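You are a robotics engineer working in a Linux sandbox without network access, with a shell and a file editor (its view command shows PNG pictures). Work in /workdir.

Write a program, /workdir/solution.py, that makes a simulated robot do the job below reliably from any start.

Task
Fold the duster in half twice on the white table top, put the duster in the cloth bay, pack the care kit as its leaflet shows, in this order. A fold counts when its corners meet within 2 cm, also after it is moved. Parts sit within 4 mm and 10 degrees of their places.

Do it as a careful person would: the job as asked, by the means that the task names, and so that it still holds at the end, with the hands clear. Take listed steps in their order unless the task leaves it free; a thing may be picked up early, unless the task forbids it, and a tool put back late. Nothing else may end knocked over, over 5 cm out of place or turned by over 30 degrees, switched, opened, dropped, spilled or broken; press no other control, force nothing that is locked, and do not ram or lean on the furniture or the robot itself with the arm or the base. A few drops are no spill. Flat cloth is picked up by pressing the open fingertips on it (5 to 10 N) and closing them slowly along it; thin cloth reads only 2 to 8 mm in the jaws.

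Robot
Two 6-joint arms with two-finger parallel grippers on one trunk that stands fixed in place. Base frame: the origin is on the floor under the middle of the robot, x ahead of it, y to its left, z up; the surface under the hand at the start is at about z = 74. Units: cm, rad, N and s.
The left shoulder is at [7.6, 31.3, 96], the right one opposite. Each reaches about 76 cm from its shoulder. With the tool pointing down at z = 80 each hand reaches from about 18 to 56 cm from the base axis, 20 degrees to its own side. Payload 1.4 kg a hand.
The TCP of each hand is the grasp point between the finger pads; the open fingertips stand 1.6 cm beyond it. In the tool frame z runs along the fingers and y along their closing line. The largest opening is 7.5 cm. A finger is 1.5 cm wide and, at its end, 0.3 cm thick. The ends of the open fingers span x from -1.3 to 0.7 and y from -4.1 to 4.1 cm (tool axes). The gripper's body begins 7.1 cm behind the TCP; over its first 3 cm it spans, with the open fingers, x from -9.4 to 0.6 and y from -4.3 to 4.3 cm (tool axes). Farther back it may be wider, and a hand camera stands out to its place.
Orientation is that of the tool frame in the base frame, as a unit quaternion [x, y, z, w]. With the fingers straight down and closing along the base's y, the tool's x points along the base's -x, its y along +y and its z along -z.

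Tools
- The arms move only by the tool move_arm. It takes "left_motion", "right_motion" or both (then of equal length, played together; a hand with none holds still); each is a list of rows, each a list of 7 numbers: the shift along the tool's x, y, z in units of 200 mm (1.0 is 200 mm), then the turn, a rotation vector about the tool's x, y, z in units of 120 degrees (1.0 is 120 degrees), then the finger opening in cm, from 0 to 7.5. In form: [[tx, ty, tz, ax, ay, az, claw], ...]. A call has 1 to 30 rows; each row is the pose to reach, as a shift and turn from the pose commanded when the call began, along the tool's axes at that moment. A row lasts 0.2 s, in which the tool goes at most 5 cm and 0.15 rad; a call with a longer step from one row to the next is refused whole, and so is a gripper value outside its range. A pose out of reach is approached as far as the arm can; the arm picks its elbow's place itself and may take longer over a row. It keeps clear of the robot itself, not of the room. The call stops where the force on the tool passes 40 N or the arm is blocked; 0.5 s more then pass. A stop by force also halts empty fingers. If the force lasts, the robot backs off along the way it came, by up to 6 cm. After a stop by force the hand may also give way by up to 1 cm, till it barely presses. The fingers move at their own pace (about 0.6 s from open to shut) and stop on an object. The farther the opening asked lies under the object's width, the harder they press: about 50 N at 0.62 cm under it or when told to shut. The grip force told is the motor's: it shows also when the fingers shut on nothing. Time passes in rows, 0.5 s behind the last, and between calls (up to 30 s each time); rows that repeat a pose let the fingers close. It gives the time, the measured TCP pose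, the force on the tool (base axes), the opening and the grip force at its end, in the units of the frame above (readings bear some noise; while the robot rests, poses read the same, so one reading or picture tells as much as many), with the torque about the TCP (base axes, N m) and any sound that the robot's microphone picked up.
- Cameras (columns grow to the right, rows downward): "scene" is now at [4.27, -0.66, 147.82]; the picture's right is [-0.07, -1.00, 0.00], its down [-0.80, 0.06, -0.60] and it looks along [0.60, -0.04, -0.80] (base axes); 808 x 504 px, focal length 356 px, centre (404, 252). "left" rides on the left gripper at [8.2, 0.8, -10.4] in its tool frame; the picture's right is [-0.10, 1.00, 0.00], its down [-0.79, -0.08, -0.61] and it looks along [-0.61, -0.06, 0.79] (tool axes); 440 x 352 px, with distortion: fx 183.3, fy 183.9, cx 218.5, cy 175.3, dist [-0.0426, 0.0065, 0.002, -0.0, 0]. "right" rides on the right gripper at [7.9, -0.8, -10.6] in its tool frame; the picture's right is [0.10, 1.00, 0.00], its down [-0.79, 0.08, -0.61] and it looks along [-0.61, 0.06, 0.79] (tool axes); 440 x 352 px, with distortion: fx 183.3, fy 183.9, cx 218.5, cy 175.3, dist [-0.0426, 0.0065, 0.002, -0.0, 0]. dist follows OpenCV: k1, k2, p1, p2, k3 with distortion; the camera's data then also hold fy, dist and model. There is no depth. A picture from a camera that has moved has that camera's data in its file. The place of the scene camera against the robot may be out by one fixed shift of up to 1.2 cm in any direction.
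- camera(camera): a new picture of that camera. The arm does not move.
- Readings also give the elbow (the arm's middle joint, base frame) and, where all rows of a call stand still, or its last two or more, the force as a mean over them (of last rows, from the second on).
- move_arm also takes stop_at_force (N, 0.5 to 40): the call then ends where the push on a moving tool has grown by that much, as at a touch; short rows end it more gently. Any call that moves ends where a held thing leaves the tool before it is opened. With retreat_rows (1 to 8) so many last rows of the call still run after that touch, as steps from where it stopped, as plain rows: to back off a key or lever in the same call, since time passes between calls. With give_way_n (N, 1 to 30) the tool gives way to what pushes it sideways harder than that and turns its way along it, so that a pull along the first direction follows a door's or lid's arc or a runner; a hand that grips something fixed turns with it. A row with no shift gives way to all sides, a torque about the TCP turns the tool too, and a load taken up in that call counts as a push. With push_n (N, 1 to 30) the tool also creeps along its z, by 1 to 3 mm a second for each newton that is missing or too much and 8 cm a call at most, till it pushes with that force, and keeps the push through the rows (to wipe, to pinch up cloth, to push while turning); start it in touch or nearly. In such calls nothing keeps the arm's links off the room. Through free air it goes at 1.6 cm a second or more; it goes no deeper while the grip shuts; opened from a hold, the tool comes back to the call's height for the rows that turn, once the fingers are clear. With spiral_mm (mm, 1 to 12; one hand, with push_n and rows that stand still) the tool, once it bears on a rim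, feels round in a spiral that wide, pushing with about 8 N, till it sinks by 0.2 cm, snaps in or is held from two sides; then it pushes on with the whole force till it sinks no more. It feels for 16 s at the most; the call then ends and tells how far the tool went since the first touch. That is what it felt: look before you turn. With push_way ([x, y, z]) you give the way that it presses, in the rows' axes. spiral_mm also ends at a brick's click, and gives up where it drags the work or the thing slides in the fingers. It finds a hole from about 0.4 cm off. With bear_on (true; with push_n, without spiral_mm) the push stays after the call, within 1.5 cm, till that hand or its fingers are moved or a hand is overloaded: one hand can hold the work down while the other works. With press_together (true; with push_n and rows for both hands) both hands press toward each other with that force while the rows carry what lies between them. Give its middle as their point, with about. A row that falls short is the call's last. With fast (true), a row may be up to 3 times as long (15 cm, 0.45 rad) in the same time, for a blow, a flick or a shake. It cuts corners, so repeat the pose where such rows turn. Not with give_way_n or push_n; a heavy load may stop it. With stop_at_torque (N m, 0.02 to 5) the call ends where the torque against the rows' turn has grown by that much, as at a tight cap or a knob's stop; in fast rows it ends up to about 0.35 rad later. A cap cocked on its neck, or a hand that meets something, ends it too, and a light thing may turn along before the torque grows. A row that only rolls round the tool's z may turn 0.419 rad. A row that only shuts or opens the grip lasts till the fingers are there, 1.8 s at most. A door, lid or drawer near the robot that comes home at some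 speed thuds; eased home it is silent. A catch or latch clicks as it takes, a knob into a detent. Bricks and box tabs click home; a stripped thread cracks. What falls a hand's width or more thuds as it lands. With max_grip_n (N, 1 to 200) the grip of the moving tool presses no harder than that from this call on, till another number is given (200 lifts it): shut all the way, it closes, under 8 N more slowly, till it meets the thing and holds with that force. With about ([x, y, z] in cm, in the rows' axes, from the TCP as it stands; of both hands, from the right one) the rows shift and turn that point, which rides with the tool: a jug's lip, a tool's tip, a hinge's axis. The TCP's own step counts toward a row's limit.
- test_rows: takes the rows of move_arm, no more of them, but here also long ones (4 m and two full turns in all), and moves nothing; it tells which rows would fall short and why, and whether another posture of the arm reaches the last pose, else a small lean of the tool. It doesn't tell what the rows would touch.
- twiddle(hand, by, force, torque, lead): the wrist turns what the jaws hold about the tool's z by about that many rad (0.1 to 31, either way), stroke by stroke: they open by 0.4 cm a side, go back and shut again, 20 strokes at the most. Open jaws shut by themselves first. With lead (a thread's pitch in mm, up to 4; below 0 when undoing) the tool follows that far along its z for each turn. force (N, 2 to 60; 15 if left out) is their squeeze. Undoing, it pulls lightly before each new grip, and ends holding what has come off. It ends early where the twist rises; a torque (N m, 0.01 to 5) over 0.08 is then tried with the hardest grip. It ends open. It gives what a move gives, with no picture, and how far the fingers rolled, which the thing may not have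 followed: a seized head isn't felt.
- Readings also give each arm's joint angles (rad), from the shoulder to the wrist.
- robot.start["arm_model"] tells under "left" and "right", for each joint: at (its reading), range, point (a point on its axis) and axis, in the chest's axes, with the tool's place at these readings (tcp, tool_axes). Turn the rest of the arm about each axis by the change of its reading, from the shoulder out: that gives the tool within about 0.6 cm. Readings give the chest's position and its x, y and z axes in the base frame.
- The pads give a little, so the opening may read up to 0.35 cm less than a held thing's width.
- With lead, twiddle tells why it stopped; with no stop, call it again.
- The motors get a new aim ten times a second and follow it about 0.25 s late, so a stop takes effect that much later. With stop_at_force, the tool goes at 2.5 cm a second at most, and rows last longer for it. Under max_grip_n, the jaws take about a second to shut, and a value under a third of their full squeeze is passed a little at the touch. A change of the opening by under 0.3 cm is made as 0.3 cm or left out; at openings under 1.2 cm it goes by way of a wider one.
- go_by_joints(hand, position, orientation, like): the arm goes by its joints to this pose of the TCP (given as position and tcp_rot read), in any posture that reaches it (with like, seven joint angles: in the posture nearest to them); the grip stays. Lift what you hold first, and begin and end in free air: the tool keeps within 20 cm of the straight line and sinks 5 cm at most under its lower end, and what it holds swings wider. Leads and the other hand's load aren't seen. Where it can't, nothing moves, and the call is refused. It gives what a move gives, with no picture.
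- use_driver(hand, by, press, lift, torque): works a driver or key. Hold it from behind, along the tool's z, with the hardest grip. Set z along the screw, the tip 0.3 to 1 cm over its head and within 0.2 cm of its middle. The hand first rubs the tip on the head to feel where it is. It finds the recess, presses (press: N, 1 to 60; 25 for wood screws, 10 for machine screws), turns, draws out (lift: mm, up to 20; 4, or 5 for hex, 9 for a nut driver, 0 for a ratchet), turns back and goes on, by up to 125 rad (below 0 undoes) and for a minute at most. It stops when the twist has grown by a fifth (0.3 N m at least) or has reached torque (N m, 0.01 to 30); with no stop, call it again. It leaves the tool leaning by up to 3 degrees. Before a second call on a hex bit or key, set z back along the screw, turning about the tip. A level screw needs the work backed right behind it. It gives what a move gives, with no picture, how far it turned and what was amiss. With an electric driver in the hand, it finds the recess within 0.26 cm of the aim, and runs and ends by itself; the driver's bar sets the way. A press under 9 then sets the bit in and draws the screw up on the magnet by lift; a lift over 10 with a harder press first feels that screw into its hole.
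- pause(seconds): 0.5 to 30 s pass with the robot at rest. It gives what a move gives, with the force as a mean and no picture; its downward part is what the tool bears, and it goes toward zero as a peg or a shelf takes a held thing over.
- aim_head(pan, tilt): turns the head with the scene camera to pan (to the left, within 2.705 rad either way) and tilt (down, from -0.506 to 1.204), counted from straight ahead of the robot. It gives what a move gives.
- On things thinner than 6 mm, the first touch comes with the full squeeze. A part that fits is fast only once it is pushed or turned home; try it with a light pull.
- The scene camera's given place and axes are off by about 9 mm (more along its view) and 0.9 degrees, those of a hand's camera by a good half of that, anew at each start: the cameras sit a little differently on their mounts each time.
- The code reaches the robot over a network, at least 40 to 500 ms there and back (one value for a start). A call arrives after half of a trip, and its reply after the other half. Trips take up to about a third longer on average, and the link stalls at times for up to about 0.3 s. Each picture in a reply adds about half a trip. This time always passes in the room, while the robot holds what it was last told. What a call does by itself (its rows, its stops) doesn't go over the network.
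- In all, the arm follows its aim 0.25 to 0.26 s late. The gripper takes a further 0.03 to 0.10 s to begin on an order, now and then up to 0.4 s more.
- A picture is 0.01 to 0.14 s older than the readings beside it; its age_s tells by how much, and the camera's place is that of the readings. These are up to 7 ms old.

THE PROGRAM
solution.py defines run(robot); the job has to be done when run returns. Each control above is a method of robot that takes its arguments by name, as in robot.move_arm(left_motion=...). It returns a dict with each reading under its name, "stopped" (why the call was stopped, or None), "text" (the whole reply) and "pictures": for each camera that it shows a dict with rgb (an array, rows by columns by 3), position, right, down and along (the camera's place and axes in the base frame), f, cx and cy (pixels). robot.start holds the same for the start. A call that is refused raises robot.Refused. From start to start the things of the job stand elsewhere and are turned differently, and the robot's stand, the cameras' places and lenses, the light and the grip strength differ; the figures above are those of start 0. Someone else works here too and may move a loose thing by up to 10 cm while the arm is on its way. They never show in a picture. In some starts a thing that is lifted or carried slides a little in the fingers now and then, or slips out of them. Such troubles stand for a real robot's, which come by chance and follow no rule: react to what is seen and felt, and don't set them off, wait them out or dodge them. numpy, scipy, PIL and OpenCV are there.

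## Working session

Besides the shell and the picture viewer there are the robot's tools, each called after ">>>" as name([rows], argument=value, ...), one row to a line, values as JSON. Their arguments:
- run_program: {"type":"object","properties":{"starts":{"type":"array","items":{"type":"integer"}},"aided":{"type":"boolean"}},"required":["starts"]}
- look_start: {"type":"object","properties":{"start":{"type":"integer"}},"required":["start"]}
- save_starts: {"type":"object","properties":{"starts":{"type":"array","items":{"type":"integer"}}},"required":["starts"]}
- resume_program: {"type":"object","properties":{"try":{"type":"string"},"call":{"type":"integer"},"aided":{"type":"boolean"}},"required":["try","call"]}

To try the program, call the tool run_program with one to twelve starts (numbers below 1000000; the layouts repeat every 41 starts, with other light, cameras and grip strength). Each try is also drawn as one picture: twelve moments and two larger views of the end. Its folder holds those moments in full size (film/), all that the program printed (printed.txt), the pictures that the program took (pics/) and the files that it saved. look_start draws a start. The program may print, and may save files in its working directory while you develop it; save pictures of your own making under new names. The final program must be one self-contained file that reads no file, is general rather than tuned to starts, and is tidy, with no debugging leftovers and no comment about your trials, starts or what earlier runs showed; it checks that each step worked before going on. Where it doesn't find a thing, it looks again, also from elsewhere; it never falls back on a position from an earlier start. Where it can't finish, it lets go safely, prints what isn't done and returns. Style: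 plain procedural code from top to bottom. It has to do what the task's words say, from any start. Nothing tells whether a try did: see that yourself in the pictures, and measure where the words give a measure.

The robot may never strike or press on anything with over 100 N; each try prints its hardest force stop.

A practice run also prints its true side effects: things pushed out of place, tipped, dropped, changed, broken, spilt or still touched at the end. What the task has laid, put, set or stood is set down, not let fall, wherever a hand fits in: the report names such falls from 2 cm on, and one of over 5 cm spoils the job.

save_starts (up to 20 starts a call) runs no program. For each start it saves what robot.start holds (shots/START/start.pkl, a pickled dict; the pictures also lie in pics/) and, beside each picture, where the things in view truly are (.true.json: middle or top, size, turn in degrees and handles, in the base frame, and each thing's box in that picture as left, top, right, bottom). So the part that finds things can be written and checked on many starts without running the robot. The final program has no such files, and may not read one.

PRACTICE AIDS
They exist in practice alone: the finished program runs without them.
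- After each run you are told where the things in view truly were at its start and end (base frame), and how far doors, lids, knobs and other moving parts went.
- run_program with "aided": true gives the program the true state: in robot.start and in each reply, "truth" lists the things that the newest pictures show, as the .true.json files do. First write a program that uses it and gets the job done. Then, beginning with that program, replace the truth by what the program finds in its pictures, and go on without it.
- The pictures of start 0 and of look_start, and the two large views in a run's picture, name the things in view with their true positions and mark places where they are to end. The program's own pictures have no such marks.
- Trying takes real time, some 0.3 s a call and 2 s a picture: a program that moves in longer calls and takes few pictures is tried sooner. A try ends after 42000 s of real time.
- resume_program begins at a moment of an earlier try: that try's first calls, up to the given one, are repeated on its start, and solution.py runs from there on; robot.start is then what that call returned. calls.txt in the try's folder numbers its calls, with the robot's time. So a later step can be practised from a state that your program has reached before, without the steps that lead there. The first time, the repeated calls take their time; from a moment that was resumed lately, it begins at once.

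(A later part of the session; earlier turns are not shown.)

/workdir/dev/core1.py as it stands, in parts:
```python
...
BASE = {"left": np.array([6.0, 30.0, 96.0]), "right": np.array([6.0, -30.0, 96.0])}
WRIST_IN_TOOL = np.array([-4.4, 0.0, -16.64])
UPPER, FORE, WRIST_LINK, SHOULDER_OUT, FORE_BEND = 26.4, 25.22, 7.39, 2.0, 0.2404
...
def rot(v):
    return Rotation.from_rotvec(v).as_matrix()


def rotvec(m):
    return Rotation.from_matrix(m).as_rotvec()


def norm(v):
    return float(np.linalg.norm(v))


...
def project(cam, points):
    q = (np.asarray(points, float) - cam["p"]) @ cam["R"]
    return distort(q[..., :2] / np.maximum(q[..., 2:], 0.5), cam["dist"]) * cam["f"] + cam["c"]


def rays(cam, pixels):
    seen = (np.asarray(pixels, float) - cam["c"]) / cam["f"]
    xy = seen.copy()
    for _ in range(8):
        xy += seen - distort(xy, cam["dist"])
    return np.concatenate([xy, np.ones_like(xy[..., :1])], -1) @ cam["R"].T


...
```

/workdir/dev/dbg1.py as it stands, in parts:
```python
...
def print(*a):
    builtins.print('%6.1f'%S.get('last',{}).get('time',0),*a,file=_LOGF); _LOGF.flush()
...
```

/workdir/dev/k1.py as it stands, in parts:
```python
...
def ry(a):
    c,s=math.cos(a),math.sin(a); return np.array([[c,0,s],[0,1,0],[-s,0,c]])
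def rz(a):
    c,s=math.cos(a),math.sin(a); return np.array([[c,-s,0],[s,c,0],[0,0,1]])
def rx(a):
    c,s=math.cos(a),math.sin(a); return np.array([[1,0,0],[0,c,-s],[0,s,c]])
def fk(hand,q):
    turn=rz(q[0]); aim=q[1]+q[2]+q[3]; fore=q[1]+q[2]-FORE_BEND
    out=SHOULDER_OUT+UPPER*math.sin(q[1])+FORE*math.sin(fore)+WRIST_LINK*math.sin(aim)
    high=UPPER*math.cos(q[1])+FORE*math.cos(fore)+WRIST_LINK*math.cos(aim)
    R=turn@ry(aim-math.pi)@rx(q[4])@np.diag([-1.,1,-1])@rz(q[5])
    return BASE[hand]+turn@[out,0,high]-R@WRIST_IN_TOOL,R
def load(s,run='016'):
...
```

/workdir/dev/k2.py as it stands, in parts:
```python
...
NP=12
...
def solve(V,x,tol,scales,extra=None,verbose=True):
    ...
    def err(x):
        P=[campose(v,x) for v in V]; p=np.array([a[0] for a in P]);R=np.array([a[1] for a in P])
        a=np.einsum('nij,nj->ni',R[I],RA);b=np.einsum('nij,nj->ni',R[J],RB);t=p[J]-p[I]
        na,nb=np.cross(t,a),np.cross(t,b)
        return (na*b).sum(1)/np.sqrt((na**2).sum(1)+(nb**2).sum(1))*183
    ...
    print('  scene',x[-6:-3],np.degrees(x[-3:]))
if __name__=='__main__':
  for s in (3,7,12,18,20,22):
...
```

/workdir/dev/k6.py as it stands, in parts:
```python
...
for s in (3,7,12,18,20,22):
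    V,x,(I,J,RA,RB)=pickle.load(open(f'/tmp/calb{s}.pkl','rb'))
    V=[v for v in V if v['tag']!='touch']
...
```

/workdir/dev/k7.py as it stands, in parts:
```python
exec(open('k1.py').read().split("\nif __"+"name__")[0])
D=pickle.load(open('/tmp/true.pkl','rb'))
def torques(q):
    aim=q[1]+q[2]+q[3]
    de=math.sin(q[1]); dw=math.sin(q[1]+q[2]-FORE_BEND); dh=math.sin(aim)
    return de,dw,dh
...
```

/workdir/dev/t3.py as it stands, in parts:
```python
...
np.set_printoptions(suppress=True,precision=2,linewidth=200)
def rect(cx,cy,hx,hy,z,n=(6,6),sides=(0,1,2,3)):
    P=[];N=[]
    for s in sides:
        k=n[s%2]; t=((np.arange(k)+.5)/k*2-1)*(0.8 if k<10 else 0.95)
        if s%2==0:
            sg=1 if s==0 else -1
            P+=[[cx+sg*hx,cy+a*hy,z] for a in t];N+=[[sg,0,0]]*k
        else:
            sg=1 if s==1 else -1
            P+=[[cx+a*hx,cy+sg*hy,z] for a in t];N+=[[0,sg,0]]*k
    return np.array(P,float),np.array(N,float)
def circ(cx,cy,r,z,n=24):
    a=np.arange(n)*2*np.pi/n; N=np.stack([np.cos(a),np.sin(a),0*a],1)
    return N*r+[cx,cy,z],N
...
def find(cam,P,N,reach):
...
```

```bash
cd /workdir/dev; cat > k8.py <<'E'
exec(open('k7.py').read().split("\ndef res1")[0])
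def fk2(hand,q,L,tw):
    # L: link errors, tw: twists of axes
    R=rz(q[0])@rx(tw[0]); p=BASE[hand]+R@[SHOULDER_OUT+L[0],L[1],0]
    R=R@ry(q[1]); p=p+R@[0,0,UPPER+L[2]]; R=R@rx(tw[1])@rz(tw[2])
    R=R@ry(q[2]-FORE_BEND); p=p+R@[0,0,FORE+L[3]]; R=R@rx(tw[3])@rz(tw[4])
    R=R@ry(q[3]+FORE_BEND); p=p+R@[0,0,WRIST_LINK+L[4]]
    R=R@ry(-math.pi)@rx(q[4])@np.diag([-1.,1,-1])@rz(q[5])
    return p-R@WRIST_IN_TOOL,R
G={'base':(6,np.r_[[.5]*3,[.015]*3]),'tilt':(2,[.015]*2),'links':(5,[.3]*5),'twist':(5,[.015]*5),'gain':(6,[.02]*6),'sag':(3,[.02]*3)}
def res1(h,rows,x,groups):
    k=12; g={n:np.zeros(G[n][0]) for n in G}
    for n in groups: g[n]=x[k:k+G[n][0]]; k+=G[n][0]
    out=[]; q0=np.mean([r[0] for r in rows],0)
    for q,rel,pt,Rt,B in rows:
        de,dw,dh=torques(q)
        p,R=fk2(h,q+x[:6]+g['gain']*(q-q0)+np.r_[0,g['sag']*[de,dw,dh],0,0],g['links'],g['twist'])
        Rb=rot(g['base'][3:]+np.r_[g['tilt'],0]); p=BASE[h]+Rb@(p-BASE[h])+g['base'][:3]; R=Rb@R
        cp=p+R@(rel[0]+x[6:9]); cR=R@rot(x[9:12])@rel[1]
        out.append(np.r_[(cp-pt)/0.12,np.degrees(rotvec(cR@Rt.T))/0.12])
    return np.array(out)
PRI=np.r_[[0.03]*6,[0.5]*3,[0.01]*3]
for groups in ([],['tilt'],['base'],['links'],['twist'],['gain'],['base','gain'],['base','twist'],['base','links'],['base','sag'],['base','twist','links','gain']):
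    pri=np.concatenate([PRI]+[G[n][1] for n in groups]); E=[];X=[]
    for s,h,rows in data:
        x=least_squares(lambda x:np.r_[res1(h,rows,x,groups).ravel(),x/pri],0*pri,x_scale=pri,max_nfev=5).x
        E.append(res1(h,rows,x,groups)*.12);X.append(x)
    print(groups,np.vstack(E).std(0),round(np.vstack(E).std(),3))
    if groups in(['base'],['base','gain']):
        for (s,h,rows),x in zip(data,X): print('  ',s,h[0],np.degrees(x[:6]),x[6:9],np.degrees(x[9:12]),x[12:15],np.degrees(x[15:]))
E
time python k8.py
```

```text
[] [0.2  0.26 0.16 0.34 0.2  0.17] 0.234
['tilt'] [0.2  0.26 0.16 0.15 0.17 0.16] 0.186
['base'] [0.09 0.12 0.11 0.14 0.17 0.16] 0.132
   3 l [-0.44  0.58 -0.42 -2.73  2.34  0.3 ] [ 0.59  0.45 -0.42] [ 0.05 -0.19 -0.08] [-1.13 -0.02  0.04] [ 0.04 -0.55 -0.11]
   3 r [ 0.27  1.11 -0.12  1.55 -0.54  5.04] [0.28 0.64 0.47] [ 0.16 -0.34  0.37] [ 0.63 -0.32 -0.09] [-0.01 -0.95  0.07]
   7 l [-0.38  0.18  0.94 -0.76  1.3  -0.75] [-0.1  -0.11 -0.2 ] [ 0.09 -0.22 -0.05] [ 0.36  0.05 -0.49] [ 0.04 -0.84 -0.1 ]
   7 r [ 0.14  0.73  0.31  2.15 -0.26  1.14] [ 0.58  0.17 -0.17] [-0.02  0.01  0.07] [ 0.92 -0.05 -0.47] [-0.17 -0.86  0.03]
   12 l [ 0.45  0.64 -0.27 -0.19 -1.31 -0.6 ] [ 1.01 -0.02 -1.44] [ 0.42 -0.06 -0.04] [-0.13 -0.18 -0.69] [ 0.04 -0.87  0.11]
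   12 r [-0.38  1.06 -0.05 -3.31  2.24  1.06] [ 0.65  0.22 -0.41] [-0.08 -0.33  0.04] [-1.45 -0.33  0.01] [-0.26 -1.16 -0.09]
   18 l [ 0.51  0.44 -0.31 -0.63 -1.89 -1.71] [-0.16  0.46 -0.23] [-0.08 -0.43 -0.32] [-0.37  0.11 -0.4 ] [ 0.21 -0.65  0.13]
   18 r [-0.01  0.53 -0.14  0.1  -0.23 -2.84] [ 0.47  0.13 -0.02] [-0.39 -0.02 -0.36] [-0.07  0.24 -0.26] [-0.04 -0.55 -0.  ]
   20 l [ 0.03  0.9   0.42 -0.74  0.24 -1.9 ] [ 0.48 -0.07 -0.68] [ 0.53 -0.08 -0.18] [-0.18  0.05 -0.37] [-0.3  -1.2   0.01]
   20 r [-0.19  0.37  0.18 -0.09  1.3  -1.49] [ 0.62 -0.19 -0.54] [ 0.29 -0.3  -0.12] [-0.12 -0.07 -0.33] [-0.5  -1.21 -0.05]
   22 l [-0.68  0.44  0.62  0.8   2.38  0.36] [ 0.35 -0.34  0.11] [0.45 0.05 0.14] [ 0.56  0.06 -0.57] [ 0.03 -1.23 -0.17]
   22 r [ 0.01  0.95 -0.18 -1.01 -0.22  2.1 ] [ 0.06  0.12 -0.04] [ 0.06 -0.15  0.2 ] [-0.51 -0.1  -0.22] [ 0.01 -1.06  0.  ]
['links'] [0.16 0.26 0.1  0.34 0.19 0.17] 0.223
['twist'] [0.2  0.25 0.15 0.32 0.19 0.14] 0.221
['gain'] [0.19 0.24 0.14 0.32 0.18 0.18] 0.219
['base', 'gain'] [0.08 0.11 0.11 0.11 0.13 0.14] 0.116
   3 l [-0.51  0.17 -0.78 -1.91  2.45  0.23] [ 0.52  0.44 -0.39] [ 0.06 -0.21 -0.09] [-1.02  0.02 -0.28] [-0.05 -0.56 -0.13  0.18  0.77  0.31 -0.19 -0.05 -0.08]
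   3 r [ 0.22  1.05 -0.22  1.68 -0.55  4.98] [0.32 0.65 0.51] [ 0.17 -0.33  0.36] [ 0.68 -0.31 -0.11] [ 0.01 -0.93  0.05  0.16 -0.06  0.05 -0.24 -0.59 -0.07]
   7 l [-0.46  0.04  0.97 -0.6   1.43 -0.83] [-0.06 -0.09 -0.04] [ 0.11 -0.24 -0.07] [ 0.44  0.04 -0.4 ] [-0.07 -0.84 -0.12  0.19 -0.17 -0.41 -0.71 -0.35 -0.04]
   7 r [ 0.07  0.81  0.11  2.25 -0.25  1.07] [ 0.61  0.18 -0.14] [-0.01  0.03  0.06] [ 0.88 -0.02 -0.48] [-0.15 -0.84  0.02 -0.07 -0.21 -0.12 -0.11 -0.64 -0.12]
   12 l [ 0.58  0.59  0.44 -0.85 -1.38 -0.45] [ 0.99 -0.04 -1.44] [ 0.37 -0.05 -0.02] [-0.14 -0.26 -0.43] [ 0.02 -0.88  0.14  0.08 -0.39 -0.49  0.38 -0.77  0.07]
   12 r [-0.4   1.15 -0.26 -3.22  2.23  1.04] [ 0.67  0.22 -0.37] [-0.08 -0.32  0.04] [-1.5  -0.32  0.02] [-0.25 -1.16 -0.1  -0.13 -0.19 -0.13 -0.18 -0.49 -0.14]
   18 l [ 0.5   0.33 -0.05 -0.77 -1.91 -1.73] [-0.16  0.47 -0.12] [-0.09 -0.44 -0.33] [-0.35  0.11 -0.26] [ 0.23 -0.65  0.12 -0.02 -0.21 -0.39 -0.47 -0.46 -0.08]
   18 r [ 0.02  0.4  -0.24  0.32 -0.18 -2.8 ] [0.46 0.12 0.05] [-0.37 -0.   -0.35] [-0.04  0.22 -0.29] [-0.08 -0.56  0.   -0.09  0.31 -0.01 -0.32 -0.57 -0.14]
   20 l [ 0.02  0.81  0.52 -0.74  0.18 -1.93] [ 0.5  -0.06 -0.61] [ 0.52 -0.1  -0.19] [-0.14  0.06 -0.31] [-0.25 -1.2   0.01  0.05 -0.08 -0.25 -0.21 -0.33 -0.23]
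   20 r [-0.18  0.28  0.06  0.12  1.28 -1.48] [ 0.63 -0.2  -0.46] [ 0.3  -0.29 -0.12] [-0.1  -0.06 -0.35] [-0.46 -1.21 -0.04 -0.09  0.12 -0.15 -0.31 -0.69 -0.15]
   22 l [-0.64  0.38  0.78  0.69  2.4   0.41] [ 0.36 -0.34  0.21] [0.42 0.05 0.15] [ 0.56  0.01 -0.44] [-0.03 -1.21 -0.16 -0.04 -0.28 -0.54 -0.36 -0.97 -0.3 ]
   22 r [ 0.02  0.88 -0.39 -0.76 -0.17  2.12] [0.08 0.11 0.03] [ 0.08 -0.13  0.2 ] [-0.5  -0.12 -0.25] [-0.03 -1.05  0.01 -0.07  0.36  0.16 -0.31 -0.74 -0.16]
['base', 'twist'] [0.09 0.11 0.11 0.13 0.17 0.13] 0.126
['base', 'links'] [0.07 0.1  0.1  0.14 0.17 0.16] 0.127
['base', 'sag'] [0.09 0.11 0.1  0.14 0.13 0.16] 0.124
['base', 'twist', 'links', 'gain'] [0.07 0.1  0.1  0.1  0.13 0.11] 0.103
real	0m18.229s
user	0m18.357s
sys	0m0.028s
```

```bash
cd /workdir/dev; cat > k9.py <<'E'
exec(open('k2.py').read().split("\nif __"+"name__")[0])
src=open('t3.py').read(); exec(src[src.index('def rect'):src.index("if __name__")])
names='zf xb yb rb rt rp xs y1 y2 hs cx cy xl ly wall zr x0 x1 hy'.split()
M=np.array([2.97,-8.66,6.805,2.31,3.01,1.71,-14.885,5.445,9.137,1.015,1.42,2.97,-16.7,1.32,0.4,3.4,-4.65,17.35,11.0])
def model(m):
    zf,xb,yb,rb,rt,rp,xs,y1,y2,hs,cx,cy,xl,ly,wall,zr,x0,x1,hy=m; lx=.55
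    E=[circ(xb,yb,rb,zf),circ(xb,0,rt,zf),circ(xb,-yb,rp,zf),rect(xs,0,cx,cy,zf,(8,4))]
    for y in(y1,y2,-y1,-y2): E+=[rect(xs,y,hs,hs,zf,(3,3)),rect(xl,y,lx,ly,zf,(4,2),(0,1,3))]
    E+=[rect((x0+x1)/2,0,(x1-x0)/2,hy,zr,(20,20),(0,1,3)),rect((x0+x1)/2,0,(x1-x0)/2-wall,hy-wall,zr,(20,20)),rect(-11,0,6.35,hy,zf,(20,12),(1,2,3))]
    return np.vstack([e[0] for e in E]),np.vstack([e[1] for e in E])
D=pickle.load(open('/tmp/true.pkl','rb'))
PRI=np.r_[[0.025]*6,[0.5]*3,[0.006]*3,0.8,0.25,0.1,[0.001]*2]; NP=17
PLAY=np.radians([0.15,0.05,0.05,0.08,0.12,0.12])
def campose(v,x,n):
    h=v['name']
    if h=='scene':
        d=x[2*NP:2*NP+6]; return v['cam']['p']+d[:3],rot(d[3:])@v['cam']['R']
    d=x[:NP] if h=='left' else x[NP:2*NP]
    p,R=fk(h,v['q']+d[:6]+n); Rb=rx(d[15])@ry(d[16]); p=BASE[h]+Rb@(p-BASE[h])+d[12:15]; R=Rb@R
    return p+R@(v['rel'][0]+d[6:9]),R@rot(d[9:12])@v['rel'][1]
for s in (3,7,12,18,20,22):
    V,_,(I,J,RA,RB)=pickle.load(open(f'/tmp/calb{s}.pkl','rb')); V=[v for v in V if v['tag']!='touch']; n=len(V)
    P,N=model(M)
    for i,v in enumerate(V):
        ok='truecam' in v and norm(v['truecam']['p']-D[s]['p'][i])<3
        v.pop('edges',None)
        if ok:
            t=dict(v['truecam'],p=D[s]['p'][i],R=D[s]['R'][i]); q,nn,ok=find(t,P+v['c'],N,2.0); v['edges']=(ok,q[ok],nn[ok])
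    def allres(z):
        x=z[:40]; m=M+z[40:40+len(M)]; nu=z[40+len(M):].reshape(n,6); P=model(m)[0]
        ps=[campose(v,x,k) for v,k in zip(V,nu)]; p=np.array([a[0] for a in ps]);R=np.array([a[1] for a in ps])
        a=np.einsum('nij,nj->ni',R[I],RA);b=np.einsum('nij,nj->ni',R[J],RB);t=p[J]-p[I]
        na,nb=np.cross(t,a),np.cross(t,b)
        e=[(na*b).sum(1)/np.sqrt((na**2).sum(1)+(nb**2).sum(1))*183]
        for i,v in enumerate(V):
            if 'edges' in v:
                ok,q,nn=v['edges']; e.append(((project(dict(v['cam'],p=p[i],R=R[i]),P[ok]+v['c'])-q)*nn).sum(1))
        return np.concatenate(e)
    pri=np.r_[PRI,PRI,[1.]*3,[.02]*3,[.3]*len(M),np.tile(PLAY,n)]; z=0*pri
    for sc in (20,6,2,1,.6,.6,.6):
        e=allres(z); Jm=np.stack([(allres(z+d*1e-5)-e)/1e-5 for d in np.eye(len(z))],1); dd=0*z
        for it in range(6):
            w=1/(1+((e+Jm@dd)/sc)**2)/max(sc,0.7)**2
            H=Jm.T@(Jm*w[:,None]); dd=-np.linalg.solve(H+np.diag(pri**-2),Jm.T@(w*e)+z/pri**2)
        z=z+dd
    e=allres(z); print(s,'med epi',np.median(abs(e[:len(I)])),'edges',np.median(abs(e[len(I):])))
    print('  ',' '.join(f'{a}={b:.2f}' for a,b in zip(names,M+z[40:40+len(M)])))
    for k in(0,NP): print('   q',np.degrees(z[k:k+6]),z[k+6:k+9],np.degrees(z[k+9:k+12]),z[k+12:k+15],np.degrees(z[k+15:k+17]))
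    print('   nu',np.degrees(z[40+len(M):].reshape(n,6).std(0)))
E
time python k9.py
```

```text
3 med epi 0.21793117646018872 edges 0.19886191708742873
   zf=3.16 xb=-8.69 yb=6.81 rb=2.29 rt=2.99 rp=1.68 xs=-14.93 y1=5.47 y2=9.18 hs=1.01 cx=1.41 cy=2.97 xl=-16.68 ly=1.35 wall=0.42 zr=3.49 x0=-4.65 x1=17.08 hy=10.99
   q [-0.56  0.71 -1.1  -2.19  2.15  0.3 ] [ 0.48  0.34 -0.4 ] [-0.24 -0.26 -0.01] [-1.   -0.17  0.05] [-0.01 -0.  ]
   q [ 0.09  0.43  0.15  1.69 -0.66  5.05] [0.28 0.61 0.26] [ 0.06 -0.43  0.23] [ 0.95 -0.24 -0.08] [ 0.   -0.09]
   nu [0.1  0.02 0.02 0.05 0.09 0.05]
7 med epi 0.32491772014287845 edges 0.18272278636729855
   zf=3.31 xb=-8.66 yb=6.82 rb=2.30 rt=3.00 rp=1.70 xs=-14.91 y1=5.47 y2=9.19 hs=1.02 cx=1.41 cy=2.98 xl=-16.70 ly=1.34 wall=0.42 zr=3.66 x0=-4.63 x1=17.24 hy=11.02
   q [-0.42  0.35  0.01  0.14  1.44 -0.68] [ 0.07 -0.01 -0.23] [ 0.13 -0.58 -0.04] [ 0.59  0.09 -0.01] [-0.   -0.01]
   q [-0.04  0.65 -0.39  2.57 -0.41  0.98] [ 0.71  0.19 -0.09] [-0.08  0.03  0.03] [ 1.03  0.06 -0.07] [ 0.02 -0.06]
   nu [0.08 0.02 0.02 0.03 0.07 0.06]
12 med epi 0.2342221774644083 edges 0.24613823286028674
   zf=2.97 xb=-8.72 yb=6.78 rb=2.28 rt=2.97 rp=1.66 xs=-14.95 y1=5.46 y2=9.17 hs=1.00 cx=1.39 cy=2.95 xl=-16.65 ly=1.36 wall=0.39 zr=3.17 x0=-4.59 x1=16.84 hy=10.97
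   q [ 0.54  0.94 -0.22 -0.56 -1.44 -0.48] [ 1.08  0.05 -1.12] [ 0.33 -0.29 -0.03] [0.13 0.11 0.01] [ 0.04 -0.01]
   q [-0.65  0.85 -0.24 -3.11  2.09  0.96] [ 0.66  0.24 -0.54] [ 0.01 -0.41  0.03] [-1.13 -0.21  0.02] [-0.04 -0.1 ]
   nu [0.08 0.01 0.01 0.04 0.08 0.05]
18 med epi 0.39829413670893316 edges 0.17729239050467605
   zf=3.17 xb=-8.74 yb=6.78 rb=2.28 rt=2.98 rp=1.68 xs=-14.98 y1=5.44 y2=9.14 hs=1.00 cx=1.40 cy=2.92 xl=-16.70 ly=1.34 wall=0.36 zr=3.46 x0=-4.65 x1=17.07 hy=10.95
   q [ 0.52  0.53 -0.28 -0.93 -1.76 -1.89] [-0.23  0.49 -0.27] [-0.08 -0.44 -0.16] [-0.34  0.19  0.03] [ 0.05 -0.04]
   q [-0.07  0.45 -0.45  0.32 -0.26 -3.05] [ 0.45  0.17 -0.08] [-0.36  0.03 -0.2 ] [-0.04  0.28 -0.06] [-0.02 -0.04]
   nu [0.1  0.02 0.02 0.04 0.08 0.04]
20 med epi 0.25779243336604163 edges 0.19539412580291426
   zf=2.80 xb=-8.70 yb=6.80 rb=2.27 rt=2.98 rp=1.66 xs=-14.96 y1=5.49 y2=9.21 hs=1.00 cx=1.40 cy=2.94 xl=-16.66 ly=1.37 wall=0.40 zr=3.10 x0=-4.59 x1=16.85 hy=11.00
   q [-0.07  0.87 -0.31 -0.07  0.29 -2.09] [ 0.44  0.02 -0.7 ] [ 0.55 -0.16 -0.12] [0.02 0.08 0.06] [-0.   -0.06]
   q [-0.23  0.46 -0.04 -0.19  0.95 -1.58] [ 0.64 -0.2  -0.6 ] [ 0.18 -0.32 -0.07] [ 0.02 -0.06 -0.  ] [-0.05 -0.06]
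   nu [0.1  0.02 0.02 0.04 0.09 0.07]
22 med epi 0.37302004287610957 edges 0.20811768232365366
   zf=3.11 xb=-8.71 yb=6.78 rb=2.30 rt=2.99 rp=1.70 xs=-14.94 y1=5.44 y2=9.14 hs=1.01 cx=1.41 cy=2.94 xl=-16.70 ly=1.33 wall=0.36 zr=3.32 x0=-4.59 x1=16.99 hy=10.98
   q [-0.92  0.68  0.21  0.81  2.6   0.43] [ 0.29 -0.3   0.01] [ 0.48 -0.14  0.06] [ 0.56  0.04 -0.03] [-0.01 -0.06]
   q [-0.15  0.69 -0.32 -0.88 -0.19  2.06] [ 0.03  0.12 -0.22] [ 0.07 -0.12  0.11] [-0.34 -0.06  0.  ] [ 0.03 -0.07]
   nu [0.09 0.02 0.02 0.04 0.1  0.06]
real	0m20.590s
user	0m26.352s
sys	0m0.168s
```

```bash
cd /workdir/dev; cat > k10.py <<'E'
exec(open('k2.py').read().split("\nif __"+"name__")[0])
D=pickle.load(open('/tmp/true.pkl','rb'))
lsd=cv2.createLineSegmentDetector()
for s in (3,7,12,18,20,22):
    V,_,_=pickle.load(open(f'/tmp/calb{s}.pkl','rb')); V=[v for v in V if v['tag']!='touch']; Ns=[];L=[]
    for i,v in enumerate(V):
        cam=dict(v['cam'],p=D[s]['p'][i],R=D[s]['R'][i])
        seg=lsd.detect(cv2.cvtColor(cam['rgb'],cv2.COLOR_RGB2GRAY))[0].reshape(-1,2,2)
        l=np.linalg.norm(seg[:,0]-seg[:,1],axis=1); seg=seg[l>25]; l=l[l>25]
        r=rays(cam,seg); n=np.cross(r[:,0],r[:,1]); n/=np.linalg.norm(n,axis=1)[:,None]; Ns.append(n);L.append(l)
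    n=np.vstack(Ns); l=np.concatenate(L); w=np.zeros(3)
    for sc in(0.02,0.01,0.006,0.004):
        A=n@rot(w).T; k=np.abs(A).argmin(1); ok=np.abs(A).min(1)<3*sc
        w=least_squares(lambda w:(n@rot(w).T)[np.arange(len(n)),k][ok],w,loss='cauchy',f_scale=sc).x
    okv=ok&(k==2); wv=least_squares(lambda w:(n@rot(np.r_[w,0]).T)[okv,2],w[:2],loss='cauchy',f_scale=.004).x
    print(s,np.degrees(w),np.bincount(k[ok]),'vertical only',np.degrees(wv), np.degrees(np.median(np.abs((n@rot(w).T)[np.arange(len(n)),k][ok]))))
E
time python k10.py
```

```text
3 [-0.01 -0.02 -0.02] [155 380 194] vertical only [0.03 0.01] 0.19951512464988205
7 [0.08 0.19 0.1 ] [150 353 159] vertical only [0.2  0.25] 0.20726175852443457
12 [-0.09 -0.01 -0.08] [150 423 151] vertical only [-0.01 -0.08] 0.2257859467683289
18 [ 0.02  0.12 -0.01] [184 500 209] vertical only [0.04 0.13] 0.1968747033305778
20 [ 0.11  0.37 -0.06] [167 496 200] vertical only [0.22 0.31] 0.21945497619886287
22 [ 0.02  0.32 -0.03] [197 469 198] vertical only [0.09 0.32] 0.19964993892037877
real	0m1.741s
user	0m1.833s
sys	0m0.137s
```

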